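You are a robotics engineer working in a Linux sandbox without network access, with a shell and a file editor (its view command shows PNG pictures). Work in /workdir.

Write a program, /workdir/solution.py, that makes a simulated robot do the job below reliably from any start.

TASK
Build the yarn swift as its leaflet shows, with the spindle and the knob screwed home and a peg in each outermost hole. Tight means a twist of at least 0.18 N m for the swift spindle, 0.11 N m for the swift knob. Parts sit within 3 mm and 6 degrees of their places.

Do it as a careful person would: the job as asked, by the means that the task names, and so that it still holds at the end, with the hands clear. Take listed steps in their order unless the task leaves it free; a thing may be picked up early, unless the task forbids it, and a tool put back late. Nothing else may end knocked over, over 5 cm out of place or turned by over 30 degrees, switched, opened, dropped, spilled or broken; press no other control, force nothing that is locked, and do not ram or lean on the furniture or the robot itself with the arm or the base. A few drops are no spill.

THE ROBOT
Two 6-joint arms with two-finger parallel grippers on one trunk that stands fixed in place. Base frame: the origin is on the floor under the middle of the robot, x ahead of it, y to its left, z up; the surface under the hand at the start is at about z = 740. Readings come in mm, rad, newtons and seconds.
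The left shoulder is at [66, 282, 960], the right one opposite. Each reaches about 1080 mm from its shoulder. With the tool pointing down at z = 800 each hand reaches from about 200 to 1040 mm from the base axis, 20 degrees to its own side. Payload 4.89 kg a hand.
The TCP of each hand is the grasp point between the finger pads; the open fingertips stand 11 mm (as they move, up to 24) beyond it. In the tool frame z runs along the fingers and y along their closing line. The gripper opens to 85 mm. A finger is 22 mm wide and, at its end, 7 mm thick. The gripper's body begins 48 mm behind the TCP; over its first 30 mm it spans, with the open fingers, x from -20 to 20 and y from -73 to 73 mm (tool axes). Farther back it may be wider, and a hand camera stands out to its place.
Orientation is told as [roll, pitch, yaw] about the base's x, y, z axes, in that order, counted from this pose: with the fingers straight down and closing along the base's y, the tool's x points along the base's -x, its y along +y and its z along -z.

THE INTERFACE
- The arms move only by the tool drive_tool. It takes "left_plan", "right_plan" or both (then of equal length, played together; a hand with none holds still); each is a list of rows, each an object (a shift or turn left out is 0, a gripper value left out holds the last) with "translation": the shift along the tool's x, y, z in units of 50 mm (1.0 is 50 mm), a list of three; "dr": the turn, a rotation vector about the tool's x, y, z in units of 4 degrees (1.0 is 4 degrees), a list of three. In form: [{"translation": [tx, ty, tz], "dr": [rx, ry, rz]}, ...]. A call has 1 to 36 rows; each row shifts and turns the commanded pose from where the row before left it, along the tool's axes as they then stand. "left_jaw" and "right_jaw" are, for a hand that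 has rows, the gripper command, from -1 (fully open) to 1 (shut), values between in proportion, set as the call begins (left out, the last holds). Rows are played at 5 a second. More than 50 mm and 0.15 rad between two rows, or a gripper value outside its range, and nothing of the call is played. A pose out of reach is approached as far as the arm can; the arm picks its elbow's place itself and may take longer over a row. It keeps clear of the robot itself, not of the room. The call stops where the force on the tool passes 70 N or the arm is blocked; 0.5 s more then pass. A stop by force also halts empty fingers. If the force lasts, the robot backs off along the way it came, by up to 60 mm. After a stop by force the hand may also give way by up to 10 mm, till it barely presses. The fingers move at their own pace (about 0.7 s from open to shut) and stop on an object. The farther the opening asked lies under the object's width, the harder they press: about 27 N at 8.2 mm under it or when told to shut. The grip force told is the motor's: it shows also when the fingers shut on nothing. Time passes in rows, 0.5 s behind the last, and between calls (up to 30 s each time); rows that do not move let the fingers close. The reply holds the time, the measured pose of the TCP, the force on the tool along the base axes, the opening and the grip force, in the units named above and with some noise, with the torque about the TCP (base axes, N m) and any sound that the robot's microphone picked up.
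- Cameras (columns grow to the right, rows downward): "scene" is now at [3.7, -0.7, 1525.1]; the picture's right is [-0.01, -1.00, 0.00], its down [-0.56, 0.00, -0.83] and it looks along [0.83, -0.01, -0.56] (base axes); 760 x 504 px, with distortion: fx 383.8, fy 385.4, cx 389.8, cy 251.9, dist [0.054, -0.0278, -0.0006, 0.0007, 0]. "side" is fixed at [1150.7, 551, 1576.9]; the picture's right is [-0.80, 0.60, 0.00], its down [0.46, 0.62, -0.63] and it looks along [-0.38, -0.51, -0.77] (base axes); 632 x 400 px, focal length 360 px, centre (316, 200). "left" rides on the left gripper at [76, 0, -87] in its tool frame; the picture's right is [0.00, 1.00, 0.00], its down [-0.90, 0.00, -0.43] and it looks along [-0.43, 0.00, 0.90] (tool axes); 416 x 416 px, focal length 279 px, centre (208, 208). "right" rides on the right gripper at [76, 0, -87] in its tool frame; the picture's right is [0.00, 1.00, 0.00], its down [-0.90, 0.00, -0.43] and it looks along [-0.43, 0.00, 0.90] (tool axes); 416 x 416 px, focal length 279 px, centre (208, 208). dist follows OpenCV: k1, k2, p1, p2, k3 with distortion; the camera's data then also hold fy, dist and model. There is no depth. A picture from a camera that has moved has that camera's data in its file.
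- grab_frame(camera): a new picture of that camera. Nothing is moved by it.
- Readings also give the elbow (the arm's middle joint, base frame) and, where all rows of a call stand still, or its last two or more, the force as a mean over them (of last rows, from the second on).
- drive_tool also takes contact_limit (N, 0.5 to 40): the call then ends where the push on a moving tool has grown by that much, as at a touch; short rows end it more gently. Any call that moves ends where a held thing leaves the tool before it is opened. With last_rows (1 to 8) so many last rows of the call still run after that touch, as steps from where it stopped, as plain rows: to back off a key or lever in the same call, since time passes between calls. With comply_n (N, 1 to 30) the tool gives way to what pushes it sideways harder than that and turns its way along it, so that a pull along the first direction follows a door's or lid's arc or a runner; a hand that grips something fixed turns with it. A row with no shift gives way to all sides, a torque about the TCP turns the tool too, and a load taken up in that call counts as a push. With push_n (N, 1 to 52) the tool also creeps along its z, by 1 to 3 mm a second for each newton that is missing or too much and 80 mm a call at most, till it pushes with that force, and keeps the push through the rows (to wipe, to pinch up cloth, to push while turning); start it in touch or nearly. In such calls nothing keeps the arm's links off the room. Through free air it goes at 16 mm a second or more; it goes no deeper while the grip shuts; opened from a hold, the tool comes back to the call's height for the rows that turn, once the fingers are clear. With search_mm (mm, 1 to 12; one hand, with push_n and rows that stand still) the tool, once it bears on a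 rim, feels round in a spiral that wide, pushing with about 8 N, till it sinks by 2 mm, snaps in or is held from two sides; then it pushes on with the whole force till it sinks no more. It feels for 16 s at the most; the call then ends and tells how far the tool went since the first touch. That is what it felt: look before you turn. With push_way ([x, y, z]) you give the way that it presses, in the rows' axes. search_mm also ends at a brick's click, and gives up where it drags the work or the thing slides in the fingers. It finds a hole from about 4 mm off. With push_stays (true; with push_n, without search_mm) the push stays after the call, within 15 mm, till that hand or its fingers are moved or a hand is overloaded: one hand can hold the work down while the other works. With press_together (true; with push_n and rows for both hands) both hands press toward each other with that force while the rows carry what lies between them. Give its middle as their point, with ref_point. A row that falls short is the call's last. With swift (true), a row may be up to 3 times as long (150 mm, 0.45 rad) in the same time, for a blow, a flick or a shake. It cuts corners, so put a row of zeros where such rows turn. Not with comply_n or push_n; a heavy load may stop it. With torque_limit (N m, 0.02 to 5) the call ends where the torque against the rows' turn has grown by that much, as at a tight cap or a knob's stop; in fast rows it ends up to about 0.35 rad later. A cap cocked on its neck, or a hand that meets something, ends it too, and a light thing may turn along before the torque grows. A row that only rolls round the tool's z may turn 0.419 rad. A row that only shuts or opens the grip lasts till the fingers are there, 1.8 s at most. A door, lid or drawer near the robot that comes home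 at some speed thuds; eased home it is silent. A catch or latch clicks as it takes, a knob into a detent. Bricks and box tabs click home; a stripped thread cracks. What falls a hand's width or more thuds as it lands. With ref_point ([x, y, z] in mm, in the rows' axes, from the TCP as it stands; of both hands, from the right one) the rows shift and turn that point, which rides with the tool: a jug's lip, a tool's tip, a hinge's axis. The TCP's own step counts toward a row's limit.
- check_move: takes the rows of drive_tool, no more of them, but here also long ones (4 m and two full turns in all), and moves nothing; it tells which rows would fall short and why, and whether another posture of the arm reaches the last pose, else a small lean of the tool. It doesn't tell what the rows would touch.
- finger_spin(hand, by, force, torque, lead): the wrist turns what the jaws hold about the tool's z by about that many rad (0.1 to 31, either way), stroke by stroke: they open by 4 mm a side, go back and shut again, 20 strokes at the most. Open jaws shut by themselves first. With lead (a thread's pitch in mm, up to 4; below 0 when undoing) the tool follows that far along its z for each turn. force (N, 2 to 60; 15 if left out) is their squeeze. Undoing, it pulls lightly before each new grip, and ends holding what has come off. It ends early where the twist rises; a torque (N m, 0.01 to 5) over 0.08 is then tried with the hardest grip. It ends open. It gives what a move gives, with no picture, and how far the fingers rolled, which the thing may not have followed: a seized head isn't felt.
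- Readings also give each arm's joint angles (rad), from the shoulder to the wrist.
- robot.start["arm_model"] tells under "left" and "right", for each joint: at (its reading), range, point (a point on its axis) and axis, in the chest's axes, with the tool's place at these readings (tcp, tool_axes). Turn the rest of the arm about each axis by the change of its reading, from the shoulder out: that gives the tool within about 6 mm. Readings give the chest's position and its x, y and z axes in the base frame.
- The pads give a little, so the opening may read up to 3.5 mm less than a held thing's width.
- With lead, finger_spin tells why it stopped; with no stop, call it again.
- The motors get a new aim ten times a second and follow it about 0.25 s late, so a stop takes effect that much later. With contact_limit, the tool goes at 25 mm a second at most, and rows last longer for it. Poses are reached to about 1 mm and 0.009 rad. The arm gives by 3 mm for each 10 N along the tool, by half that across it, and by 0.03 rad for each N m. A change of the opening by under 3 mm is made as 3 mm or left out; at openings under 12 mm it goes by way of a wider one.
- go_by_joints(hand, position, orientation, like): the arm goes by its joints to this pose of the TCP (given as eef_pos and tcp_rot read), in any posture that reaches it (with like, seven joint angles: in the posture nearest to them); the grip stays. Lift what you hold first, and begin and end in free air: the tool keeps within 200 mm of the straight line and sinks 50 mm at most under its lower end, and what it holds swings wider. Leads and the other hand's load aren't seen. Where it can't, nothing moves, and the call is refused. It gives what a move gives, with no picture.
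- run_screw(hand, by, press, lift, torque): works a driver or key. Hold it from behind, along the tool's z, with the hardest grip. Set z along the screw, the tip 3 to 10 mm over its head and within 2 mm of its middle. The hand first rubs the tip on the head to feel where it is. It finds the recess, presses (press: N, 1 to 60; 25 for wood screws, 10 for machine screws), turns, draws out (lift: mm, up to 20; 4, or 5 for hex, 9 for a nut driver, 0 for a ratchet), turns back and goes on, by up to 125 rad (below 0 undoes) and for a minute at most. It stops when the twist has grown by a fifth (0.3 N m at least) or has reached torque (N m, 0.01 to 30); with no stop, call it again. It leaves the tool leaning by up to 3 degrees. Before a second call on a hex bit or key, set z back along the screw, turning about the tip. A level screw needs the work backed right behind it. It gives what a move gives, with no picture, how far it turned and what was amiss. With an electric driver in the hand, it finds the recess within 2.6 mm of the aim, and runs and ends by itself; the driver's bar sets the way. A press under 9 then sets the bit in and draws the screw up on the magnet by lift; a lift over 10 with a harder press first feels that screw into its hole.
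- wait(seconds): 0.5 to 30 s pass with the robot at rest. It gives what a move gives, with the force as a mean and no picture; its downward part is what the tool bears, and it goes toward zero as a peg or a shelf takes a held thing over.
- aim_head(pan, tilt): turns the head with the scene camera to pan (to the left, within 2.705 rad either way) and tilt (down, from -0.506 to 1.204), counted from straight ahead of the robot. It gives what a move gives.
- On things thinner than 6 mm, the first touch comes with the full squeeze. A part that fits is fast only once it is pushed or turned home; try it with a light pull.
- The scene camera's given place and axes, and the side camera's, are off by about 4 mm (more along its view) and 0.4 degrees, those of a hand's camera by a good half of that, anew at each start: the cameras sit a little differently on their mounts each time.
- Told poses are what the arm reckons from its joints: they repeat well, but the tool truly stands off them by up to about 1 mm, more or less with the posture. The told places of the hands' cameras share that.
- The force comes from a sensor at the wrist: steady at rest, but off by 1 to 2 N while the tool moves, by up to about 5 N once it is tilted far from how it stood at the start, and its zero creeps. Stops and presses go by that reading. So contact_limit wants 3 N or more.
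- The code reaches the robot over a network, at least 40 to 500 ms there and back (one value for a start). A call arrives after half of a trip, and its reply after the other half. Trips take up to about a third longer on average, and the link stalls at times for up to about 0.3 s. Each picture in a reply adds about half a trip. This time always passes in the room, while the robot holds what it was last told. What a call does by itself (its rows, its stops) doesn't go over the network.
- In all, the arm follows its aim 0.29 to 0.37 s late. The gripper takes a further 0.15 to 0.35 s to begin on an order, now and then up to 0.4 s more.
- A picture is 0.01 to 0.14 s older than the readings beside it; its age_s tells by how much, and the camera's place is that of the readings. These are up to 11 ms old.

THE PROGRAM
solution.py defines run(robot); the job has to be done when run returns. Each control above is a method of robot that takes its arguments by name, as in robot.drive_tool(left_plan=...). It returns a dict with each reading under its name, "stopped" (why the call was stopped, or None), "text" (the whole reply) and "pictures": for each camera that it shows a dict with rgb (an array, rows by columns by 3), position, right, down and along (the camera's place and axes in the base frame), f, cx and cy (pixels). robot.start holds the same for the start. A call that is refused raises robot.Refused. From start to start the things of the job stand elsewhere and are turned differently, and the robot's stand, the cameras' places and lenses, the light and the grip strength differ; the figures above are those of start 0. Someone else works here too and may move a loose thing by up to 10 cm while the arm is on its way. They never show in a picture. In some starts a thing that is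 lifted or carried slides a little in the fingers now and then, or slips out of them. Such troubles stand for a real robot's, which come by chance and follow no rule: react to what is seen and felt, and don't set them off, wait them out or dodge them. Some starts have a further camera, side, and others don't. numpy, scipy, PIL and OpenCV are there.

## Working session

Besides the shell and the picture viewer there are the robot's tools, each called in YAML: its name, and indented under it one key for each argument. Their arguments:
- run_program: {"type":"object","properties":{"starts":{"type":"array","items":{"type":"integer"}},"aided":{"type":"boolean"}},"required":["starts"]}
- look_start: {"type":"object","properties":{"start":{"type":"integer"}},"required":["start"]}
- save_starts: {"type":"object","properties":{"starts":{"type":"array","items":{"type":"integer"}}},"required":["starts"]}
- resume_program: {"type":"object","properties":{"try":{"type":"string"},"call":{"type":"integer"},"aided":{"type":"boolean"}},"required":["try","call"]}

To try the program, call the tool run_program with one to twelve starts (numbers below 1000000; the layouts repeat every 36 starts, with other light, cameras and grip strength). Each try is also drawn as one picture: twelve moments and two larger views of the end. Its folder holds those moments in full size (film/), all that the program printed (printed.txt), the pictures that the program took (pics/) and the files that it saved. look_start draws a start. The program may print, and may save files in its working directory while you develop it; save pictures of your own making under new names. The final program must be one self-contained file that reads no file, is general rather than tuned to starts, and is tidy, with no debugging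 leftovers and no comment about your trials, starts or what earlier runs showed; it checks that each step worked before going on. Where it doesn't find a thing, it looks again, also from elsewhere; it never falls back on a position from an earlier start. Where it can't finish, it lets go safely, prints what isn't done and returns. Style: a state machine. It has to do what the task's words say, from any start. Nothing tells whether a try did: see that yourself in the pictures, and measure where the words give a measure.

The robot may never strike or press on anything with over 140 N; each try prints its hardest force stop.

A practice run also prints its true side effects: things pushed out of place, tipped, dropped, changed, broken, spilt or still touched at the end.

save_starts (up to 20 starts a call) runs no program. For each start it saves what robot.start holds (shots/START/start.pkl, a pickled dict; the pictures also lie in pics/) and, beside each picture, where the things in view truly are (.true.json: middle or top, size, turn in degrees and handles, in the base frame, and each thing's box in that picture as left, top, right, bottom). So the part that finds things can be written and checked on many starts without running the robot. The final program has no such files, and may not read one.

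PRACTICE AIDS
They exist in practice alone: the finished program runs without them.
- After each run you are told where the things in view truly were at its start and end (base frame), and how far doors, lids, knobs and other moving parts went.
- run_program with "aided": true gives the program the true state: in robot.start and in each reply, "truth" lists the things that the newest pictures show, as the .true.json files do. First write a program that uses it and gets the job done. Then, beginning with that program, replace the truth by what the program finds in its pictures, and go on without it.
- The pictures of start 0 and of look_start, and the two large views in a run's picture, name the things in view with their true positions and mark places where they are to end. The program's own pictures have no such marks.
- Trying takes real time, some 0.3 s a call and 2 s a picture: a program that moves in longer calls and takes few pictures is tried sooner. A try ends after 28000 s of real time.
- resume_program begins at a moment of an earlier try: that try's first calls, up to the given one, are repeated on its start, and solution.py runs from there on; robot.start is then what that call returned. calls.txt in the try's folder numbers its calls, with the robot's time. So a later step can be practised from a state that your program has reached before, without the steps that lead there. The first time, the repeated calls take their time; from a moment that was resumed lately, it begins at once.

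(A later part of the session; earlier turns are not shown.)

```bash
cd /workdir; wc -l src/*.py; cat src/a_geometry.py src/b_parts.py src/c_arm.py
```

```text
   156 src/a_geometry.py
   108 src/b_parts.py
   206 src/c_arm.py
   290 src/d_pictures.py
   255 src/e_finding.py
   482 src/f_planning.py
   476 src/g_skills.py
   409 src/h_job.py
  2382 total
"""Builds the yarn swift of the leaflet with two arms.

The program keeps a model of where every part lies, fits that model to the hand
cameras' pictures, and plans each grip against it. A state machine (class Job)
goes through the leaflet's steps and checks each one before it goes on.
Lengths are in mm, angles in rad, poses are 4 x 4 matrices in the base frame.
"""
import itertools
from collections import Counter
from dataclasses import dataclass
from enum import Enum

import cv2
import numpy as np
from scipy.spatial.transform import Rotation

# --------------------------------------------------------------------------
# Geometry
# --------------------------------------------------------------------------

AHEAD, LEFT, UP = np.eye(3)
DEG = np.pi / 180


def first(items):
    return items[0]


def norm(v):
    return np.linalg.norm(v, axis=-1)


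def unit(v):
    v = np.asarray(v, float)
    return v / np.maximum(norm(v), 1e-9)[..., None]


def heading(angle):
    return np.array([np.cos(angle), np.sin(angle), 0.0])


def bearing(v):
    return np.arctan2(v[1], v[0])


def wrap(angle, period=2 * np.pi):
    return (angle + period / 2) % period - period / 2


def angle_between(a, b):
    return np.arccos(np.clip(np.sum(unit(a) * unit(b), -1), -1, 1))


def turn(vector):
    return cv2.Rodrigues(np.asarray(vector, float))[0]


def turn_vector(rotation):
    return Rotation.from_matrix(rotation).as_rotvec()


def swing(a, b):
    """The least turn that takes direction a to direction b."""
    axis = np.cross(a, b)
    if norm(axis) < 1e-9:
        axis = np.cross(a, [0.6, 0.48, 0.64])
    return turn(unit(axis) * angle_between(a, b))


def axes(z, x):
    """The rotation with this z axis, and its x axis as near to x as can be."""
    z = unit(z)
    x = unit(x - z * np.dot(x, z))
    return np.stack([x, np.cross(z, x), z], 1)


def pose(position=(0, 0, 0), rotation=np.eye(3)):
    matrix = np.eye(4)
    matrix[:3, :3], matrix[:3, 3] = rotation, position
    return matrix


FLIP = pose(rotation=turn(AHEAD * np.pi))


def inverse(matrix):
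    return pose(-matrix[:3, :3].T @ matrix[:3, 3], matrix[:3, :3].T)


def moved(matrix, shift):
    result = np.array(matrix, float)
    result[..., :3, 3] += shift
    return result


def backed(tool, distance):
    return moved(tool, -distance * tool[..., :3, 2])


def turned(matrix, rotation, about=None):
    about = matrix[:3, 3] if about is None else about
    return pose(about + rotation @ (matrix[:3, 3] - about), rotation @ matrix[:3, :3])


def carry(matrices, points):
    """Points (k, 3) taken along by one pose or by a stack of poses."""
    return points @ np.swapaxes(matrices[..., :3, :3], -1, -2) + matrices[..., None, :3, 3]


def grid(*values):
    return np.array(list(itertools.product(*values)), float)


def line(a, b, spacing):
    a, b = np.asarray(a, float), np.asarray(b, float)
    return np.linspace(a, b, int(np.ceil(norm(b - a) / spacing)) + 1)


def ring(radius, height, count=24):
    angles = np.arange(count) * 2 * np.pi / count
    return np.stack([radius * np.cos(angles), radius * np.sin(angles), np.full(count, height)], 1)


class Box:
    def __init__(self, low, high):
        self.low, self.high = np.array(low, float), np.array(high, float)
        self.corners = grid(*zip(low, high))

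    def distance(self, points):
        excess = np.maximum(self.low - points, points - self.high)
        return norm(np.maximum(excess, 0)) + np.minimum(excess.max(-1), 0)

    def surface(self):
        edges = [(a, b) for a, b in itertools.combinations(self.corners, 2) if np.sum(a != b) == 1]
        return np.unique(np.vstack([line(a, b, 14) for a, b in edges]), axis=0)


class Round:
    """A convex body turned about z, given as (height, diameter) pairs."""

    def __init__(self, *profile):
        self.profile = np.array(profile, float)
        self.corners = np.vstack([ring(d / 2, z) for z, d in profile])

    def distance(self, points):
        heights, diameters = self.profile.T
        z = points[..., 2]
        radial = norm(points[..., :2]) - np.interp(z, heights, diameters) / 2
        axial = np.maximum(heights[0] - z, z - heights[-1])
        return np.hypot(np.maximum(radial, 0), np.maximum(axial, 0)) + np.minimum(np.maximum(radial, axial), 0)

    def surface(self):
        heights, diameters = self.profile.T
        levels = np.union1d(heights, np.arange(heights[0], heights[-1], 12))
        widths = np.interp(levels, heights, diameters)
        return np.vstack([ring(d / 2, z, 12 if d > 16 else 6) for z, d in zip(levels, widths)])
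# --------------------------------------------------------------------------
# The parts
# --------------------------------------------------------------------------

TABLE_TOP = 740.0
BOARD_SIZE = np.array([360.0, 760.0, 9.0])
BOARD_TOP = TABLE_TOP + BOARD_SIZE[2]
PEG_RADIUS = 155.0
HOLDER_FLOOR = 8.0  # how high the pegs stand in their holder


class Shape:
    """Convex bodies with their colours, and rims as (middle, outward z, diameter; below 0 for no hole).

    A bar lies along x with its notch towards +z; a round part has its upper end towards +z.
    """

    def __init__(self, bodies, rims=(), size=None, band=None):
        self.bodies, self.rims, self.size, self.band = bodies, rims, size, band
        self.is_bar = size is not None
        self.colour = bodies[0][1]
        self.surface = np.vstack([body.surface() for body, _ in bodies])
        self.radius = norm(self.surface).max()
        self.middle = UP * (np.mean(band[:2]) if band else 0)

    def distance(self, points):
        return np.min([body.distance(points) for body, _ in self.bodies], axis=0)

    def marks(self, eye):
        """What an eye sees within the outline: (kind, points, directions along the edge).

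        An "inner" edge has to show; at a "blank", where the other face has one, none may.
        """
        marks = [("inner" if diameter > 0 else "blank", np.add(middle, ring(abs(diameter) / 2, 0, 10)),
                  np.cross(ring(1, 0, 10), UP) * side)
                 for middle, side, diameter in self.rims if side * unit(eye - middle)[2] > 0.5]
        if self.is_bar and abs(unit(eye)[2]) > 0.5:
            _, width, height = self.size
            points = grid((-width / 2 - 0.3, width / 2 + 0.3), np.linspace(-0.35, 0.35, 10) * width,
                          [np.sign(eye[2]) * height / 2])
            marks.append(("inner" if eye[2] > 0 else "blank", points, -np.sign(points[:, :1]) * LEFT))
        return [(kind, *(np.vstack([mark[i] for mark in marks if mark[0] == kind]) for i in (1, 2)))
                for kind in sorted({mark[0] for mark in marks})]


def bar(length, width, height, colour, bore, other_holes=(), insert=None):
    l, w, h, notch = length / 2, width / 2, height / 2, width / 2 + 0.3
    bodies = [Box((-notch, -w, -h), (notch, w, 0)), Box((-l, -w, -h), (-notch, w, h)), Box((notch, -w, -h), (l, w, h))]
    rims = [((0, 0, 0), 1, insert or bore), ((0, 0, -h), -1, bore)]
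    rims += [((x, 0, side * h), side, 9.6) for x in other_holes for side in (1, -1)]
    return Shape([(body, colour) for body in bodies], rims, size=np.array([length, width, height], float))


SWIFT_FOOT = bar(240, 40, 18, "red", 6.4, insert=12.4)
CROSS_FOOT = bar(240, 40, 18, "red", 6.4)
ARM = bar(340, 30, 16, "pale", 8.6, (-PEG_RADIUS, -125, -95, 95, 125, PEG_RADIUS))
# band: the stretch of a round part that is gripped, as (from, to, diameter)
WASHER = Shape([(Round((-4, 34.8), (-3.4, 36), (3.4, 36), (4, 34.8)), "white")],
               [((0, 0, 4), 1, 8.8), ((0, 0, -4), -1, 8.8)], band=(-3.5, 3.5, 36))
KNOB = Shape([(Round((-7.3, 21.3), (-3, 31.4), (7.8, 31.4), (13.3, 21.5)), "yellow"),
              (Round((-11, 21.3), (-4, 21.3)), "yellow")],
             [((0, 0, -11), -1, 8.0), ((0, 0, 13.3), 1, -8.0)], band=(-3, 7.8, 31.4))
SPINDLE = Shape([(Round((-29.4, 24.5), (-26.4, 29.5), (-2, 29.5), (0.3, 26.5)), "red"),
                 (Round((-44, 4.4), (-43, 5.3), (-29, 5.3)), "steel"),
                 (Round((0, 7.7), (43.5, 7.7), (45, 6)), "steel")], band=(-27, -2, 29.5))
PEG = Shape([(Round((-35.5, 13.4), (25.5, 13.4), (33, 10.7)), "brown"),
             (Round((33, 10.7), (42, 15.3), (48, 14.3), (49.5, 8)), "brown"),
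             (Round((-49.5, 7.6), (-48.5, 8.8), (-35, 8.8)), "brown")], band=(-33, 24, 13.7))
HOLDER = Shape([(Box((-125, -24, -11), (125, 24, 11)), "green")], [((-100, 0, 11), 1, 6.6)])
BOARD = Shape([(Box(-BOARD_SIZE / 2, BOARD_SIZE / 2), "green")])
# The room that the leaflet, which leans back behind the board, may take up.
LEAFLET = Shape([(Box((x, -290, 0), (460, 290, top)), "white")
                 for x, top in ((215, 40), (235, 90), (260, 150), (290, 210), (320, 280))])


class Part:
    def __init__(self, name, shape, at=None):
        self.name, self.shape, self.pose = name, shape, at
        self.misses = []  # the places at which a close look has not found it

    @property
    def position(self):
        return self.pose[:3, 3]

    @property
    def axis(self):
        return self.pose[:3, 2]

    @property
    def middle(self):
        """The middle of the stretch that is gripped."""
        return carry(self.pose, self.shape.middle[None])[0]

    def distance(self, points):
        return self.shape.distance((points - self.position) @ self.pose[:3, :3])


def clearance(points, radii, parts, limit=60.0):
    """The least room between spheres (..., k, 3) and the table or these parts, up to limit."""
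    radii = np.broadcast_to(radii, points.shape[:-1])
    room = np.minimum(points[..., 2] - TABLE_TOP - radii, limit)
    for part in parts:
        corners = carry(part.pose, part.shape.surface)
        reach = (radii + limit)[..., None]
        near = np.all((points > corners.min(0) - reach) & (points < corners.max(0) + reach), -1)
        if near.any():
            room[near] = np.minimum(room[near], part.distance(points[near]) - radii[near])
    return room.min(-1)
# --------------------------------------------------------------------------
# The arms: reach, bulk and motion
# --------------------------------------------------------------------------

TOOL_DOWN = np.diag([-1.0, 1.0, -1.0])
CAMERA_MOUNT = pose((76, 0, -87), axes([-0.43, 0, 0.903], LEFT))
UPPER_ARM, FOREARM, WRIST_OFFSET, WRIST_LINK, TOOL_LENGTH = 425.0, 392.0, 134.0, 100.0, 242.0
MAX_STRETCH, MAX_ROLL = 808.0, 168 * DEG
WIDEST = 85.0


class Setback(Exception):
    """Something did not go as planned; part is what may no longer be where it was thought to be."""

    def __init__(self, message, part=None):
        super().__init__(message)
        self.part = part


def fingertip(gap):
    """How far the fingertips stand beyond the TCP."""
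    return float(np.interp(gap, [0, 15, 30, 45, 60, 85], [24.6, 24.8, 24.2, 22.4, 19.3, 11.5]))


def gripper_spheres(gap):
    """The gripper with its camera as spheres (x, y, z, radius) in the tool frame."""
    tip, inner = fingertip(gap), gap / 2
    finger = [(x, inner + y, tip - back, 0) for x in (-11, -5.5, 0, 5.5, 11)
              for y, back in ((0, 0), (0, 9), (0, 18), (0, 27), (0, 37), (7, 0), (8, 7), (13, 14), (14, 22), (14, 30))]
    knuckle, elbow = (inner + 10, tip - 44), (inner + 24, tip - 50)
    joint = (55 + 0.1 * gap, -68 - 0.28 * gap)
    for a, b in ((knuckle, elbow), (elbow, joint), (knuckle, (14, -78)), (joint, (30, -95))):
        finger += [(x, y, z, 8) for y, z in line(a, b, 13) for x in (-10, 10)]
    finger = np.array(finger, float)
    palm = [(x, y, z, 10) for x in (-10, 10) for y, z in ((0, -58), (-14, -60), (14, -60), (-30, -74), (30, -74))]
    body = [(x, y, z, 20) for x, y, z in np.vstack([ring(21, -98, 8), ring(21, -122, 8)])]
    body += [(0, 0, z, 43) for z in (-150, -185, -220)]
    fittings = [(83, 0, -100, 20), (58, 0, -112, 10)] + [(-46, y, z, 16) for y in (-9, 9) for z in (-92, -108)]
    return np.vstack([finger, finger * [1, -1, 1, 1], palm, body, fittings])


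def touching(spot, rotation):
    """The tool pose, turned like this, whose shut fingers have their lowest point at the spot."""
    spheres = gripper_spheres(0.0)
    points = spheres[spheres[:, 3] == 0, :3] @ rotation.T
    return pose(spot - points[points[:, 2] < points[:, 2].min() + 0.1].mean(0), rotation)


class Posture:
    """How an arm stands for each of a stack of tool poses."""

    def __init__(self, side, tools):
        self.tools = tools = np.asarray(tools)
        self.side, self.shoulder = side, np.array([60.0, 420.0 * side, 960.0])
        along = tools[..., :3, 2]
        self.wrist = tools[..., :3, 3] - TOOL_LENGTH * along - self.shoulder
        pan = (np.arctan2(self.wrist[..., 1], self.wrist[..., 0])
               + side * np.arcsin(np.minimum(WRIST_OFFSET / norm(self.wrist[..., :2]), 1)))
        self.out = np.stack([np.cos(pan), np.sin(pan), 0 * pan], -1)
        self.across = np.cross(UP, self.out)
        self.link = unit(np.cross(along, self.across))
        self.end = self.wrist - WRIST_LINK * self.link + side * WRIST_OFFSET * self.across
        self.stretch = norm(self.end)
        x = tools[..., :3, 0]
        self.roll = np.arctan2(np.sum(np.cross(self.link, x) * along, -1), -np.sum(self.link * x, -1))
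        self.reachable = ((self.stretch < MAX_STRETCH) & (self.stretch > 260) & (np.abs(self.roll) < MAX_ROLL)
                          & (np.abs(np.sum(along * self.across, -1)) < 0.88) & (along[..., 2] < -0.3))

    def strain(self):
        """A cost that grows as the tool leans and as the arm nears its limits."""
        lean = angle_between(self.tools[..., :3, 2], -UP)
        cost = lean / (45 * DEG) + 0.5 * (self.roll / MAX_ROLL) ** 4 + (np.maximum(self.stretch - 700, 0) / 110) ** 2
        return np.where(self.reachable, cost, np.inf)

    def spheres(self):
        """The arm's links as spheres: middles (..., k, 3) and radii (k)."""
        span = np.minimum(self.stretch, UPPER_ARM + FOREARM - 1)[..., None]
        foot = (UPPER_ARM ** 2 + span ** 2 - FOREARM ** 2) / (2 * span)
        way = unit(self.end)
        elbow = foot * way + np.sqrt(np.maximum(UPPER_ARM ** 2 - foot ** 2, 0)) * np.cross(way, self.across)
        inward = -self.side * WRIST_OFFSET * self.across
        chain = [(0.5 * elbow + inward, elbow + inward, 5), (elbow, self.end, 9),
                 (self.end, self.end + 1.15 * inward, 4), (self.end + inward, self.wrist, 3),
                 (self.wrist, self.wrist - 15 * self.tools[..., :3, 2], 2)]
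        middles = [a + (b - a) * share for a, b, count in chain for share in np.linspace(0, 1, count)]
        return np.stack(middles, -2) + self.shoulder, np.array([62.0] * 6 + [48.0] * 7 + [62.0] * 2 + [48.0] * 8)


def with_roll(side, position, along, roll):
    """The tool pose at this position and direction with the wrist rolled this far."""
    link = Posture(side, pose(position, axes(along, -AHEAD))).link
    return pose(position, axes(along, turn(-unit(along) * roll) @ -link))


def sweep(side, start, end, step=40.0, step_angle=0.12):
    """Tool poses along the straight way from start to end, within the wrist's range."""
    rolls = Posture(side, [start, end]).roll
    tilt = turn_vector(swing(start[:3, 2], end[:3, 2]))
    count = int(np.ceil(max(norm(end[:3, 3] - start[:3, 3]) / step,
                            (abs(rolls[1] - rolls[0]) + norm(tilt)) / step_angle, 1)))
    shares = np.arange(1, count + 1) / count
    if norm(turn_vector(start[:3, :3].T @ end[:3, :3])) < 0.2 and abs(rolls[1] - rolls[0]) < 2:
        whole = turn_vector(end[:3, :3] @ start[:3, :3].T)
        return [moved(turned(start, turn(whole * s)), s * (end[:3, 3] - start[:3, 3])) for s in shares]
    return [with_roll(side, start[:3, 3] + s * (end[:3, 3] - start[:3, 3]), turn(tilt * s) @ start[:3, 2],
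                      rolls[0] + s * (rolls[1] - rolls[0])) for s in shares]


class Hand:
    """One arm: its readings, its commanded pose and what it holds."""

    def __init__(self, robot, name, side):
        self.robot, self.name, self.side = robot, name, side
        self.camera, self.rest = Camera(), pose((480, 400 * side, 1020), TOOL_DOWN)
        # The part between the fingers, its pose in the tool frame, the gap when it was taken, and where it lay.
        self.held, self.grip, self.width, self.origin = None, None, 0.0, None
        # Its pose there when it was taken or last slid, and the level axes of the taking in the tool frame.
        self.taken, self.level = None, None
        self.read(robot.start)
        self.aim = self.tool

    def read(self, reply):
        name = self.name
        rotation = Rotation.from_euler("xyz", reply[name + "_tcp_rot"]).as_matrix() @ TOOL_DOWN
        self.tool = pose(reply[name + "_eef_pos"], rotation)
        self.gap = reply[name + "_finger_gap"]
        if self.held:
            self.held.pose = self.tool @ self.grip

    @property
    def is_parked(self):
        return norm(self.tool[:3, 3] - self.rest[:3, 3]) < 10

    def spheres(self, tools=None, gap=None):
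        """Gripper and links as spheres, at the present pose or at a stack of poses."""
        tools = self.tool if tools is None else np.asarray(tools)
        gripper = gripper_spheres(self.gap if gap is None else gap)
        links, radii = Posture(self.side, tools).spheres()
        return np.concatenate([carry(tools, gripper[:, :3]), links], -2), np.append(gripper[:, 3], radii)

    def follow(self, tools, gap=None, **options):
        """Drives through these tool poses; tells whether the contact_limit or torque_limit ended it."""
        rows, last = [], self.aim
        for tool in tools:
            step = inverse(last) @ tool
            spin = turn_vector(step[:3, :3])
            count = int(np.ceil(max(norm(step[:3, 3]) / 48, norm(spin) / 0.145, 1)))
            rows += [{"translation": (turn(-spin * i / count) @ step[:3, 3] / count / 50).tolist(),
                      "dr": (spin / count / (4 * DEG)).tolist()} for i in range(count)]
            last = tool
        if gap is not None:
            options[self.name + "_jaw"] = float(np.clip(1 - 2 * gap / WIDEST, -1, 1))
        for start in range(0, len(rows), 36):
            reply = self.robot.drive_tool(**{self.name + "_plan": rows[start:start + 36]}, **options)
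            if reply["stopped"]:
                break
        self.read(reply)
        self.track(self.tool if reply["stopped"] or "push_n" in options else last)
        stop = reply["stopped"] or ""
        if self.held and ("left the tool" in stop or self.gap < self.width - 4):
            part, self.held = self.held, None
            raise Setback(f"the {part.name} slipped out of the fingers", part)
        if stop and "asked" not in stop and "search_mm" not in options:
            raise Setback(f"the {self.name} arm was stopped: {stop}")
        return bool(stop)

    def track(self, aim):
        """Keeps the commanded pose, which is never told, within the arm's precision of the measured one."""
        offset = np.clip(aim[:3, 3] - self.tool[:3, 3], -0.7, 0.7)
        twist = np.clip(turn_vector(aim[:3, :3] @ self.tool[:3, :3].T), -0.006, 0.006)
        self.aim = moved(turned(self.tool, turn(twist)), offset)

    def drive(self, *waypoints, step=40.0, **options):
        """Goes straight from waypoint to waypoint, by step mm a row, with a rest at each."""
        tools, last = [], self.aim
        for waypoint in waypoints:
            tools += sweep(self.side, last, waypoint, step, min(0.14, step / 280 + 0.01)) + [waypoint]
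            last = waypoint
        return self.follow(tools, **options)

    def pressure(self, force):
        """The options that make a move press straight down."""
        return {"push_n": force, "push_way": (-self.tool[2, :3]).tolist()}

    def press_down(self, force, rows=1, **options):
        self.follow([self.aim] * rows, **self.pressure(force), **options)

    def set_gap(self, gap):
        self.follow([self.aim], gap=gap)

    def take(self, part, grip):
        self.held, self.grip, self.taken, self.width = part, grip, grip, self.gap
        self.level = axes(self.tool[2, :3], np.cross(LEFT, self.tool[2, :3]))
        part.pose = self.tool @ grip

    def let_go(self, gap):
        self.held = None
        self.set_gap(gap)

    def spin(self, by, lead, torque):
        """Turns what is between the fingers; tells whether the twist reached the torque."""
        self.held = None
        reply = self.robot.finger_spin(hand=self.name, by=by, lead=lead, torque=torque)
        self.read(reply)
        self.track(self.tool)
        return "torque asked" in (reply["stopped"] or "")
```

```bash
cd /workdir; cat src/f_planning.py
```

```text
# --------------------------------------------------------------------------
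# The scene, and planning grips and paths in it
# --------------------------------------------------------------------------

APPROACH = 45.0  # the straight stretch before a grip and after letting go
CARRY_HEIGHT = 38.0
CROSSWISE = pose(rotation=turn(UP * np.pi / 2)) @ FLIP


class Scene:
    """Where everything is believed to be. A pose of None means that it has to be looked for."""

    def __init__(self):
        self.board = Part("board", BOARD, pose((800, 100, BOARD_TOP - BOARD_SIZE[2] / 2)))
        self.holder, self.leaflet = Part("peg holder", HOLDER), Part("leaflet", LEAFLET)
        self.foot, self.cross_foot = Part("swift foot", SWIFT_FOOT), Part("cross foot", CROSS_FOOT)
        self.spindle, self.knob = Part("spindle", SPINDLE), Part("knob", KNOB)
        self.arms = [Part("arm", ARM) for _ in range(2)]
        self.washers = [Part("washer", WASHER) for _ in range(2)]
        self.pegs = [Part("peg", PEG) for _ in range(4)]
        self.parts = [self.foot, self.cross_foot, *self.arms, *self.pegs, self.spindle, *self.washers, self.knob]
        self.built = []  # the parts that are in their places
        self.site = None  # the swift foot's place

    def things(self, *without):
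        everything = [*self.parts, self.holder, self.board, self.leaflet]
        return [thing for thing in everything if thing.pose is not None and thing not in without]

    def loose(self):
        return [part for part in self.parts if part not in self.built]

    def in_holder(self, part):
        return part.shape is PEG and part.axis[2] > 0.95 and self.holder.distance(part.position - 42 * UP) < 0

    def room_at_site(self, site, shape, points):
        """How much nearer than it should a loose part (its points) is to where the swift will stand."""
        local = np.abs((points - site[..., None, :3, 3]) @ site[..., :3, :3])[..., :2]
        along, across = local.max(-1), local.min(-1)
        reach, margin = (172, 16) if shape in (WASHER, KNOB, PEG) else (120, 28)
        return np.hypot(np.maximum(along - reach, 0), np.maximum(across - 20, 0)).min(-1) - margin

    def room_for_swift(self, part):
        site = self.foot.pose if self.built else self.site
        return self.room_at_site(site, part.shape, carry(part.pose, part.shape.surface))

    def in_the_way(self, but):
        """The loose parts that lie where the swift is to stand, and a knob that lies so that it could roll off."""
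        parts = [part for part in self.loose() if part is not but and not self.in_holder(part)
                 and (self.room_for_swift(part) < 0 or part is self.knob and abs(part.axis[2]) < 0.5)]
        return sorted(parts, key=lambda part: part is not self.knob)

    def choose_site(self):
        """A place on the board that both hands reach well and that calls for the least clearing."""
        sites = np.array([self.board.pose @ pose((x, y, 13.5), turn(UP * yaw * DEG))
                          for x, y, yaw in grid(range(-80, 41, 10), range(-130, 131, 10), range(0, 90, 15))])
        ends = carry(inverse(self.board.pose) @ sites, grid((-120, 120), (-20, 20), [0]))
        ends = np.concatenate([ends, carry(inverse(self.board.pose) @ sites @ CROSSWISE,
                                           grid((-120, 120), (-20, 20), [0]))], 1)
        sites = sites[np.all(np.abs(ends[..., :2]) < BOARD_SIZE[:2] / 2 - 8, (1, 2))]
        spots = carry(sites, np.vstack([[0, 0, 90], ring(PEG_RADIUS, 100, 4)]))
        tools = moved(np.broadcast_to(pose(rotation=TOOL_DOWN), (*spots.shape[:2], 4, 4)), spots)
        left, right = ((np.maximum(Posture(side, tools).stretch - 700, 0) / 110) ** 2 for side in (1, -1))
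        cost = 2 * np.minimum(left, right)[:, 0] + 0.3 * (left + right)[:, 0] + np.minimum(left, right).mean(1)
        for part in self.loose():
            if part.shape is PEG:
                cost += np.maximum(225 - norm(sites[:, :2, 3] - part.position[:2]), 0) / 15
            elif part is not self.foot:
                room = self.room_at_site(sites, part.shape, carry(part.pose, part.shape.surface))
                cost += np.where(room < 4, 3.0 if part.shape.is_bar else 2.0, 0.5 * np.exp(-np.abs(room) / 15))
        cost += 20 * (self.room_at_site(sites, HOLDER, carry(self.holder.pose, HOLDER.surface)) < 10)
        sites = [sites[cost.argmin()] @ pose(rotation=turn(UP * quarter * np.pi / 2)) for quarter in range(4)]
        self.site = max(sites, key=lambda site: site[:3, 0] @ self.foot.pose[:3, 0])

    def ways_out(self, part):
        """The level shifts that bring the part into the open, best first. A long part goes along or across itself."""
        count = 4 if part.shape.radius > 30 else 16
        shifts = np.vstack([[0, 0, 0], *(ring(length, 0, count) for length in (30, 60, 95, 130))])
        shifts = shifts @ turn(UP * bearing(part.pose[:3, 0 if part.shape.is_bar else 2])).T
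        points = carry(part.pose, part.shape.surface[::2]) + 4 * UP
        ways = points + np.linspace(0, 1, 12)[:, None, None] * shifts[:, None, None]
        room = clearance(ways, 0.0, self.things(part), 3.0)
        spots = part.position + shifts
        around = np.min([other.distance(ways[:, -1] + UP * rise) - rise / 2
                         for other in self.things(part, self.board) for rise in (0, 50)], 0)
        reach = np.min([norm(spots[:, :2] - [60, 420 * side]) for side in (1, -1)], 0)
        edge = (BOARD_SIZE[:2] / 2 - np.abs(carry(inverse(self.board.pose), spots)[:, :2])).min(-1)
        costs = (2 * np.exp(-around / 25).mean(-1) + np.maximum(reach - 820, 0) / 60 + 0.5 * np.exp(-edge / 25)
                 + norm(shifts) / 1500)
        costs[(room.min(-1) < room[0, 0] - 0.5) | (edge < min(edge[0] - 3, 20))] = np.inf
        return [shifts[i] for i in np.argsort(costs) if i and np.isfinite(costs[i])]

    def free_places(self, part, rotation):
        """A few poses, well apart, for putting the part aside turned like this: [(pose, cost)]."""
        spots = carry(self.board.pose, grid(range(-140, 141, 20), range(-340, 341, 20), [0])) * [1, 1, 0]
        poses = moved(np.broadcast_to(laid(part.shape, (0, 0), rotation, BOARD_TOP), (len(spots), 4, 4)), spots)
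        points = carry(poses, part.shape.surface[::3])
        local = carry(inverse(self.board.pose), points.reshape(-1, 3)).reshape(points.shape)
        edge = (BOARD_SIZE[:2] / 2 - np.abs(local[..., :2])).min((1, 2)) + 60 * part.shape.is_bar
        room = np.min([other.distance(points).min(-1) for other in self.things(part, self.board)], 0)
        if part is not self.foot:
            site = self.foot.pose if self.built else self.site
            room = np.minimum(room, self.room_at_site(site, part.shape, points) + 5)
        reach = sum(np.maximum(norm(spots[:, :2] - [60, 420 * side]) - 850, 0) for side in (1, -1))
        costs = 2 * np.exp(-room / 30) + 2 * np.exp(-edge / 25) + reach / 100 + norm((spots - part.position)[:, :2]) / 600
        costs[(room < 12) | (edge < 15)] = np.inf
        places = []
        while len(places) < 4 and np.isfinite(costs.min()):
            places.append((poses[costs.argmin()], costs.min()))
            costs[norm(spots - spots[costs.argmin()]) < 110] = np.inf
        return places


@dataclass
class Grip:
    """A part's pose in the tool frame, and its width between the pads."""
    at: np.ndarray
    width: float
    cost: float
    lean: float


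@dataclass
class Move:
    """A hand takes a part by a grip, opened by so much, and brings it to a goal."""
    hand: Hand
    part: Part
    grip: Grip
    opening: float
    goal: np.ndarray
    cost: float


def grip_at(tip, along, closing, width, cost, lean):
    """The grip whose fingers point along and end at tip, all in the part's frame."""
    return Grip(inverse(pose(tip - along * fingertip(width), axes(along, np.cross(closing, along)))), width, cost, lean)


def bar_grips(shape, rotation, leans=(0, 8, -8, 18, -18, 30, -30)):
    """The grips from above on a bar that is turned like this."""
    size, upright = shape.size, 2 if abs(rotation[2, 2]) > abs(rotation[2, 1]) else 1
    upper, closing = np.eye(3)[upright] * np.sign(rotation[2, upright]), np.eye(3)[3 - upright]
    deep = min(size[upright] - 2.5, 16)
    if upright == 1:
        holds = [(36, deep, 0), (60, deep, 1)]
    elif upper[2] > 0:
        holds = [(0, deep, 0), (20, deep - 2, 1), (45, deep - 4, 2), (70, deep - 4, 3)]
    else:
        holds = [(0, 9, 0), (35, deep - 2, 1), (60, deep - 4, 2)]
    return [grip_at(AHEAD * place + upper * (size[upright] / 2 - depth + 11 * np.sin(abs(lean))),
                    turn(closing * lean) @ -upper, way * closing, size[3 - upright], cost + abs(lean), lean)
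            for offset, depth, cost in holds for place in {offset, -offset}
            for lean in np.array(leans) * DEG for way in (1, -1)]


def round_grips(shape, rotation):
    """The grips from above, across the band, on a round part that is turned like this."""
    (low, high, width), axis = shape.band, rotation[:, 2]
    band = np.linspace(low, high, 29)[:, None] * UP
    level = bearing(rotation.T @ np.cross(axis, UP if abs(axis[2]) < 0.999 else AHEAD))
    tilt = angle_between(axis, UP) / DEG
    leans = np.unique(np.append(np.arange(-180, 180, 15), [8, -8, tilt, -tilt]).round()) * DEG
    stations = {PEG: (12, 0), SPINDLE: (-14.5, -10)}.get(shape, ((low + high) / 2,))
    grips = []
    for lean in leans:
        closings = [heading(level + i * 15 * DEG) for i in range(24)]
        closings = [closing for closing in closings if abs(rotation[2] @ closing) < 0.45
                    and rotation[2] @ turn(closing * lean) @ UP > 0.68]
        offsets = (0,) if not lean else (0, 5, -5, 8, -8) if shape is WASHER else (0, 5, -5)
        for station, depth, offset in grid(stations, (24, 14, 9, 6, 2.5, 1, 0), offsets) if closings else ():
            along = turn(LEFT * lean) @ -UP
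            tip = UP * station + along * depth + np.cross(LEFT, along) * offset
            grip = grip_at(tip, along, LEFT, width, 0, lean)
            touch = carry(grip.at, band) - UP * fingertip(width)
            overlap = (high - low) * np.mean((np.abs(touch[:, 0]) < 10) & (touch[:, 2] < 0) & (touch[:, 2] > -36))
            bulk = gripper_spheres(width)
            bulk = bulk[bulk[:, 3] > 0]
            if overlap > 4 and (shape.distance(carry(inverse(grip.at), bulk[:, :3])) - bulk[:, 3]).min() > 2:
                cost = (1.5 * (1 - min(overlap, 24) / min(high - low, 24)) + abs(offset) / 25
                        + 0.03 * max(8 - depth, 0) + 0.01 * abs(station - stations[0]))
                grips += [Grip(grip.at @ pose(rotation=turn(UP * (np.pi / 2 - bearing(closing)))), width,
                               cost + 2 * abs(rotation[2] @ closing), lean) for closing in closings]
    return grips


def end_grips(part):
    """The grips on the end faces of a lying spindle, knob or washer, for where its band is blocked."""
    if part.shape not in (SPINDLE, KNOB, WASHER) or abs(part.axis[2]) > 0.3:
        return []
    heights = np.concatenate([body.corners[:, 2] for body, colour in part.shape.bodies if colour != "steel"])
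    middle, upper = UP * (heights.min() + heights.max()) / 2, unit(part.pose[2, :3] * [1, 1, 0])
    return [grip_at(middle + (5.5 if part.shape is SPINDLE else -3) * outward, -outward, way * UP,
                    np.ptp(heights), 1 + abs(lean), lean)
            for lean in np.array([0, 15, -15, 30, -30]) * DEG for outward in [turn(UP * lean) @ upper]
            for way in (1, -1)]


def grips_on(part):
    return (bar_grips if part.shape.is_bar else round_grips)(part.shape, part.pose[:3, :3])


def goals_at(shape, places):
    """All the poses that are as good as these for a part of this shape; both are lists of (pose, cost)."""
    count = 2 if shape.is_bar else 24
    return [(at @ pose(rotation=turn(UP * 2 * np.pi * i / count)), cost) for at, cost in places for i in range(count)]


class Planner:
    def __init__(self, scene, hands):
        self.scene, self.hands = scene, hands
        self.tried = []  # (hand, tool pose) of each grip and hold so far

    def other(self, hand):
        return self.hands[hand is self.hands[0]]

    def room(self, hand, tools, gap, *without):
        return clearance(*hand.spheres(tools, gap), self.scene.things(*without), 25.0)

    def staleness(self, hand, tools):
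        """A cost on poses that the hand has tried before, so that a new try goes another way."""
        return sum(1.5 * ((norm(tools[:, :3, 3] - tool[:3, 3]) < 20) & (norm(tools[:, :3, 0] - tool[:3, 0]) < 0.4))
                   for who, tool in self.tried if who is hand)

    def cramp(self, hand, tools, gap, width, part):
        """The cost of the tight places for fingers that come to these poses and shut; inf where they can't."""
        tools = np.asarray(tools)
        ways = np.stack([backed(tools, back) for back in (0, 9, 20, 32, APPROACH)], 1)
        lifts = np.stack([moved(tools, UP * rise) for rise in (0, CARRY_HEIGHT / 2, CARRY_HEIGHT)], 1)
        sides = np.minimum(self.room(hand, ways, gap, part, self.scene.board).min(-1),
                           self.room(hand, lifts, width, part, self.scene.board).min(-1))
        below = clearance(*hand.spheres(tools, width), [self.scene.board], 25.0)
        possible = (np.minimum(sides, below) > 0.9) & Posture(hand.side, ways).reachable.all(-1)
        possible &= self.clears_other(hand, moved(tools, UP * APPROACH))
        return np.where(possible, np.exp(-sides / 4) + 0.5 * np.exp(-below / 2), np.inf)

    def picks(self, hand, part, grips, onward):
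        """The grips by which the hand can take the part, cheapest first with their onward costs.

        Yields (least cost in all, cost of the pick, grip, opening).
        """
        tools = np.array([part.pose @ inverse(grip.at) for grip in grips])
        costs = Posture(hand.side, tools).strain() + [grip.cost for grip in grips] + self.staleness(hand, tools)
        least = costs + onward
        order = [i for i in np.argsort(least) if np.isfinite(least[i])]
        for start in range(0, len(order), 40):
            batch, width = order[start:start + 40], grips[0].width
            cramps = np.array([self.cramp(hand, tools[batch], width + extra, width, part) + penalty
                               for extra, penalty in ((16, 0), (8, 0.5))])
            for i, cramp in zip(batch, cramps.T):
                if np.isfinite(cramp.min()):
                    yield least[i], costs[i] + cramp.min(), grips[i], width + (16, 8)[cramp.argmin()]

    @staticmethod
    def goal_costs(hand, part, grip, goals, rise):
        """The tool poses for a part that is held by this grip at the goals, and what each costs the arm."""
        tools = np.array([goal for goal, _ in goals]) @ inverse(grip.at)
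        costs = Posture(hand.side, tools).strain() + [cost for _, cost in goals]
        costs += 3 * np.abs(tools[:, 2, 1]) * (not part.shape.is_bar)
        costs[~Posture(hand.side, moved(tools, UP * rise)).reachable | (tools[:, 2, 2] > -0.66)] = np.inf
        return tools, costs

    def delivery(self, hand, part, grip, goals, rise, roll):
        """The cheapest of the goals (pose, cost) for a part that is held by this grip: (cost, pose)."""
        tools, costs = self.goal_costs(hand, part, grip, goals, rise)
        costs += 0.15 * np.abs(Posture(hand.side, tools).roll - roll)
        order = [i for i in np.argsort(costs)[:24] if np.isfinite(costs[i])]
        if not order:
            return np.inf, None
        above = np.stack([moved(tools[order], UP * height) for height in np.arange(10, rise + 10, 12)], 1)
        costs = costs[order] + self.cramp(hand, tools[order], grip.width + 10, grip.width, part)
        costs[self.room(hand, above, grip.width, part).min(-1) < 2] = np.inf
        return costs.min(), goals[order[costs.argmin()]][0]

    def move(self, part, goals, rise, grips, hands=None):
        """The best way to bring a part by one of the grips down onto one of the goals from this height, or None."""
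        best = Move(None, part, None, 0, None, np.inf)
        kinds = [tuple(grip.at[:3, 2:].round(2).flat) for grip in grips]  # alike but for a turn about the part's axis
        for hand in (hands or self.hands) if grips and goals else []:
            onward = {kind: self.goal_costs(hand, part, grip, goals, rise)[1].min()
                      for kind, grip in dict(zip(kinds, grips)).items()}
            picks = self.picks(hand, part, grips, [onward[kind] for kind in kinds])
            for least, cost, grip, opening in itertools.islice(picks, 50):
                if least >= best.cost:
                    break
                roll = Posture(hand.side, part.pose @ inverse(grip.at)).roll
                rest, goal = self.delivery(hand, part, grip, goals, rise, roll)
                if cost + rest < best.cost:
                    best = Move(hand, part, grip, opening, goal, cost + rest)
        return best if best.hand else None

    def handover(self, part, goals):
        """Two moves that turn a bar over: one hand holds it upright, the other takes it by the other face."""
        here, shape, options = part.pose, part.shape, []
        for giver, end, shift in itertools.product(self.hands, (1, -1), (0, 150, -150)):
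            taker, face = self.other(giver), LEFT * giver.side * np.sign(here[2, 2])
            upright = pose((self.scene.board.position[0] - 90, shift, 900 + shape.size[0] / 2), axes(face, UP * end))
            part.pose = here
            give = self.move(part, [(upright, 0)], 10, bar_grips(shape, here[:3, :3], (45, -45)), [giver])
            if give:
                tool, part.pose = upright @ inverse(give.grip.at), upright
                grips = [grip for grip in bar_grips(shape, goals[0][0][:3, :3], (45, -45))
                         for other in [upright @ inverse(grip.at)] if abs(other[2, 3] - tool[2, 3]) > 50
                         and self.apart(taker, other, grip.width + 16, giver.spheres(tool, grip.width)) > 14]
                take = self.move(part, goals, CARRY_HEIGHT, grips, [taker])
                options += [(give.cost + take.cost, (give, take))] if take else []
        part.pose = here
        return min(options, key=first, default=(0, None))[1]

    def hindrance(self, part):
        """A loose part that leans on this one, or else the nearest that may keep the fingers from it."""
        raised = np.vstack([carry(moved(part.pose, UP * rise), part.shape.surface) for rise in (5, 15, 30)])
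        rooms = {other: min(other.distance(raised).min(),
                            min(Part("", part.shape, moved(part.pose, UP * rise)).distance(
                                carry(other.pose, other.shape.surface)).min() for rise in (5, 15, 30)))
                 for other in self.scene.loose() if other is not part and not self.scene.in_holder(other)}
        return min(rooms.items(), key=lambda item: item[1], default=(None, np.inf))

    @staticmethod
    def pushes(part, way):
        """Poses of the shut fingers just behind the part; and for a washer, with a corner hooked into its hole."""
        points, gripper = carry(part.pose, part.shape.surface), gripper_spheres(0.0)
        behind = part.middle + way * ((points - part.middle) @ way).min()
        square = [turn(UP * (bearing(way) + quarter * np.pi / 2)) @ TOOL_DOWN for quarter in range(4)]
        leans = [np.eye(3)] + [turn(tilt) for lean in (20, 40) for tilt in ring(lean * DEG, 0, 8)]
        tools = np.array([touching(np.append(behind[:2], height), lean @ rotation) for rotation in square
                          for height in (points[:, 2].min() + 2.5, part.middle[2]) for lean in leans])
        for _ in range(20):
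            touches = (part.distance(carry(tools, gripper[:, :3])) - gripper[:, 3]).min(-1) < 3.5
            tools = moved(tools, -1.5 * way * touches[:, None])
        hooks = [touching(part.position + 1.5 * UP + 2 * way,
                          turn(np.cross(UP, way) * lean * DEG) @ turn(UP * np.pi / 4) @ rotation)
                 for rotation in square for lean in (35, 45) if part.shape is WASHER]
        return np.array([*tools, *hooks])

    def shove(self, part):
        """How shut fingers can push the part into the open: (hand, their first pose, their shift), or None."""
        for shift in self.scene.ways_out(part):
            tools, options = self.pushes(part, unit(shift)), []
            ways = np.stack([backed(tools, back) for back in (0, 10, 25, APPROACH)]
                            + [moved(tools, share * shift) for share in np.linspace(0.2, 1, 5)], 1)
            for hand in self.hands:
                costs = Posture(hand.side, ways).strain().max(-1) + self.staleness(hand, tools)
                fit_for_it = np.isfinite(costs) & (self.room(hand, tools, 0.0, part) > 1.5)
                for cost, way in zip(costs[fit_for_it], ways[fit_for_it]):
                    room = min(self.room(hand, way, 0.0, part).min(), self.room(hand, way[1:4], 0.0).min())
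                    if room > 1.5 and self.clears_other(hand, way[3]):
                        options.append((cost + np.exp(-room / 5), hand, way[0], shift))
            if options:
                return min(options, key=first)[1:]
        return None

    def apart(self, hand, tools, gap, spheres):
        """The room between the hand's arm at these poses and those spheres."""
        points, radii = hand.spheres(tools, gap)
        mine, theirs = (np.flatnonzero((r > 0) | (np.arange(len(r)) % 7 == 0)) for r in (radii, spheres[1]))
        points, radii = points[..., mine, :], radii[mine]
        room = np.full(points.shape[:-2], 100.0)
        low, high = points.reshape(-1, 3).min(0) - 170, points.reshape(-1, 3).max(0) + 170
        for middle, radius in zip(spheres[0][theirs], spheres[1][theirs]):
            if np.all((middle > low) & (middle < high)):
                room = np.minimum(room, (norm(points - middle) - radii).min(-1) - radius)
        return room

    def clears_other(self, hand, tools):
        """Whether the hand at these poses keeps away from where the other one is parked."""
        other = self.other(hand)
        return self.apart(hand, tools, WIDEST, other.spheres(other.rest, WIDEST)) > 22

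    def is_clear(self, hand, tool):
        """Whether the hand, with what it holds, has room at this pose."""
        points = carry(tool @ hand.grip, hand.held.shape.surface)
        return min(self.room(hand, tool, hand.gap, hand.held),
                   clearance(points, 0.0, self.scene.things(hand.held))) > 12 and self.clears_other(hand, tool)

    @staticmethod
    def routes(hand, end):
        """Yields (margin, waypoints): over ever greater heights, and at last with a detour at either end."""
        start = hand.aim

        def over(a, b, rise, pull=0):
            height = max(a[2, 3], b[2, 3]) + rise
            inward = unit(-a[:3, 3] * [1, 1, 0]), unit([60, 420 * hand.side, 0] - b[:3, 3] * [1, 1, 0])
            return [a, *(moved(at, UP * (height - at[2, 3]) + pull * way) for at, way in zip((a, b), inward)), b, end]

        for margin in (12.0, 5.0):
            yield margin, [end]
            for rise, pull in grid((0, 20, 45, 75, 110, 150, 200), (0, 70)):
                yield margin, over(start, end, rise, pull)
        outs = [start, backed(start, 60), *(moved(start, shift) for shift in ring(35, 0, 8))]
        for margin, rise, a, b in itertools.product((5.0, 2.0), (45, 110, 170), outs, (end, backed(end, 60))):
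            yield margin, over(a, b, rise)

    def path(self, hand, end, gap):
        """Waypoints of the lowest clear way to a tool pose, or None."""
        start, held = hand.aim, hand.held
        for margin, route in self.routes(hand, end):
            route = [w for w, before in zip(route, [start] + route) if np.abs(w - before).max() > 1e-6] or [end]
            tools = [start]
            for waypoint in route:
                tools += sweep(hand.side, tools[-1], waypoint, 12, 0.06)
            tools = np.array(tools)
            posture = Posture(hand.side, tools)
            if not np.all(posture.reachable | (posture.stretch <= posture.stretch[0]) & ~posture.reachable[0]):
                continue
            room = self.room(hand, tools, gap, held)
            if held:
                room = np.minimum(room, clearance(carry(tools @ hand.grip, held.shape.surface), 0.0,
                                                  self.scene.things(held), 25.0))
            room = np.minimum(room, self.apart(hand, tools, gap, self.other(hand).spheres()) - 8)
            needed = margin
            for i in (0, -1):
                away = norm(tools[:, :2, 3] - tools[i, :2, 3]) + 100 * norm(tools[:, :3, 0] - tools[i, :3, 0])
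                needed = np.minimum(needed, min(room[i], margin) - 1.5 + 0.3 * away)
            if np.all(room >= needed) and room[-1] > 0:
                return route
        return None

    def viewpoints(self, hand, points, distance, count, without=(), slant=0.0):
        """Tool poses, far apart, from which the hand's camera sees these points: (cost, poses)."""
        middle = points.mean(0)
        outward = unit((middle - [60, 420 * hand.side, 0]) * [1, 1, 0])
        ray = CAMERA_MOUNT[:3, :3] @ [0, np.sin(slant), np.cos(slant)]
        tools, costs = [], []
        for azimuth, lean, scale in grid(range(-180, 180, 30), (0, 15, 30), (1, 1.25, 1.6)):
            rotation = turn(np.cross(outward, UP) * lean * DEG) @ turn(UP * azimuth * DEG) @ TOOL_DOWN
            tools.append(pose(middle - rotation @ (CAMERA_MOUNT[:3, 3] + ray * distance * scale), rotation))
            costs.append(1.5 * (scale - 1) + abs(azimuth) / 900)
        tools = np.array(tools)
        eyes = (tools @ CAMERA_MOUNT)[:, :3, 3]
        steps = np.cumsum(np.linspace(3, 10, 20))
        rays = points[:, None] + steps[:, None] * unit(eyes[:, None] - points)[:, :, None]
        local = (points - eyes[:, None]) @ (tools @ CAMERA_MOUNT)[:, :3, :3]
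        right, down = np.moveaxis(local[..., :2] / local[..., 2:], -1, 0)
        hidden = ((clearance(rays, 0.0, self.scene.things(*without), 1.0) < 0)
                  | (np.abs(right) > 0.7) | (down < -0.7) | (down > 0.3))
        costs = costs + Posture(hand.side, tools).strain() + 4 * hidden.mean(-1)
        costs[(self.room(hand, tools, WIDEST) < 14) | ~self.clears_other(hand, tools)] = np.inf
        chosen, total = [], 0.0
        for _ in range(count):
            best = costs.argmin()
            chosen.append(tools[best])
            total += costs[best]
            costs = costs + 3 * np.maximum(1 - angle_between(eyes - middle, eyes[best] - middle) / (45 * DEG), 0)
        rolls = Posture(hand.side, chosen).roll
        order = np.argsort(rolls * np.sign(rolls.mean() - Posture(hand.side, hand.aim).roll + 1e-6))
        return total, [chosen[i] for i in order]

    def hold(self, hand, screwing):
        """Where the shut hand can press a foot down while the other hand spins at that pose: (cost, pose)."""
        foot, tools = self.scene.foot.pose, []
        for quarter, azimuth, lean, roll in grid(range(4), (0, 45, -45, 75, -75, 90, -90), (45, 52, 58), range(4)):
            outward = foot[:3, :3] @ heading(quarter * np.pi / 2)
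            away = turn(UP * azimuth * DEG) @ outward
            along = -away * np.sin(lean * DEG) - UP * np.cos(lean * DEG)
            spot = foot[:3, 3] + 103 * outward + 13 * np.sin(azimuth * DEG) * np.cross(UP, outward) + 9 * UP
            tools.append(touching(spot, axes(along, away) @ turn(UP * roll * np.pi / 2)))
        tools = np.array(tools)
        tools = tools[Posture(hand.side, tools).reachable & Posture(hand.side, backed(tools, 70)).reachable]
        if not len(tools):
            return np.inf, None
        spinning = self.other(hand).spheres([screwing @ pose(rotation=turn(UP * i * np.pi / 6)) for i in range(12)], 50)
        spinning = spinning[0].reshape(-1, 3), np.tile(spinning[1], 12)
        ways = np.stack([backed(moved(tools, 4 * UP), back) for back in (-4, 10, 25, 45, 70)], 1)
        room = np.minimum(self.room(hand, ways, 0.0, self.scene.foot, self.scene.cross_foot).min(-1),
                          self.apart(hand, tools, 0.0, spinning) - 6)
        posture = Posture(hand.side, tools)
        sideways = np.sum(tools[:, :3, 2] * posture.across, -1)
        costs = np.where(room > 3, posture.strain() + 4 * np.exp(-room / 8) + 2 * sideways ** 4, np.inf)
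        costs = costs + self.staleness(hand, tools)
        return costs.min(), tools[costs.argmin()]

    def turning(self, arms, change):
        """A hand and a pose from which it can grip one of the arms and turn them like this."""
        options = []
        for hand, arm, place, way in itertools.product(self.hands, arms, (85, -85), (1, -1)):
            tool = pose(arm.position + place * arm.pose[:3, 0] + UP * (fingertip(30) - 4),
                        axes(-UP, way * arm.pose[:3, 0]))
            cost = Posture(hand.side, [tool, change @ tool]).strain().sum() + self.cramp(hand, [tool], 46, 30, arm)[0]
            options.append((cost, hand, tool))
        cost, hand, tool = min(options, key=first)
        if not np.isfinite(cost):
            raise Setback("there is no room to turn the arms")
        return hand, tool
```

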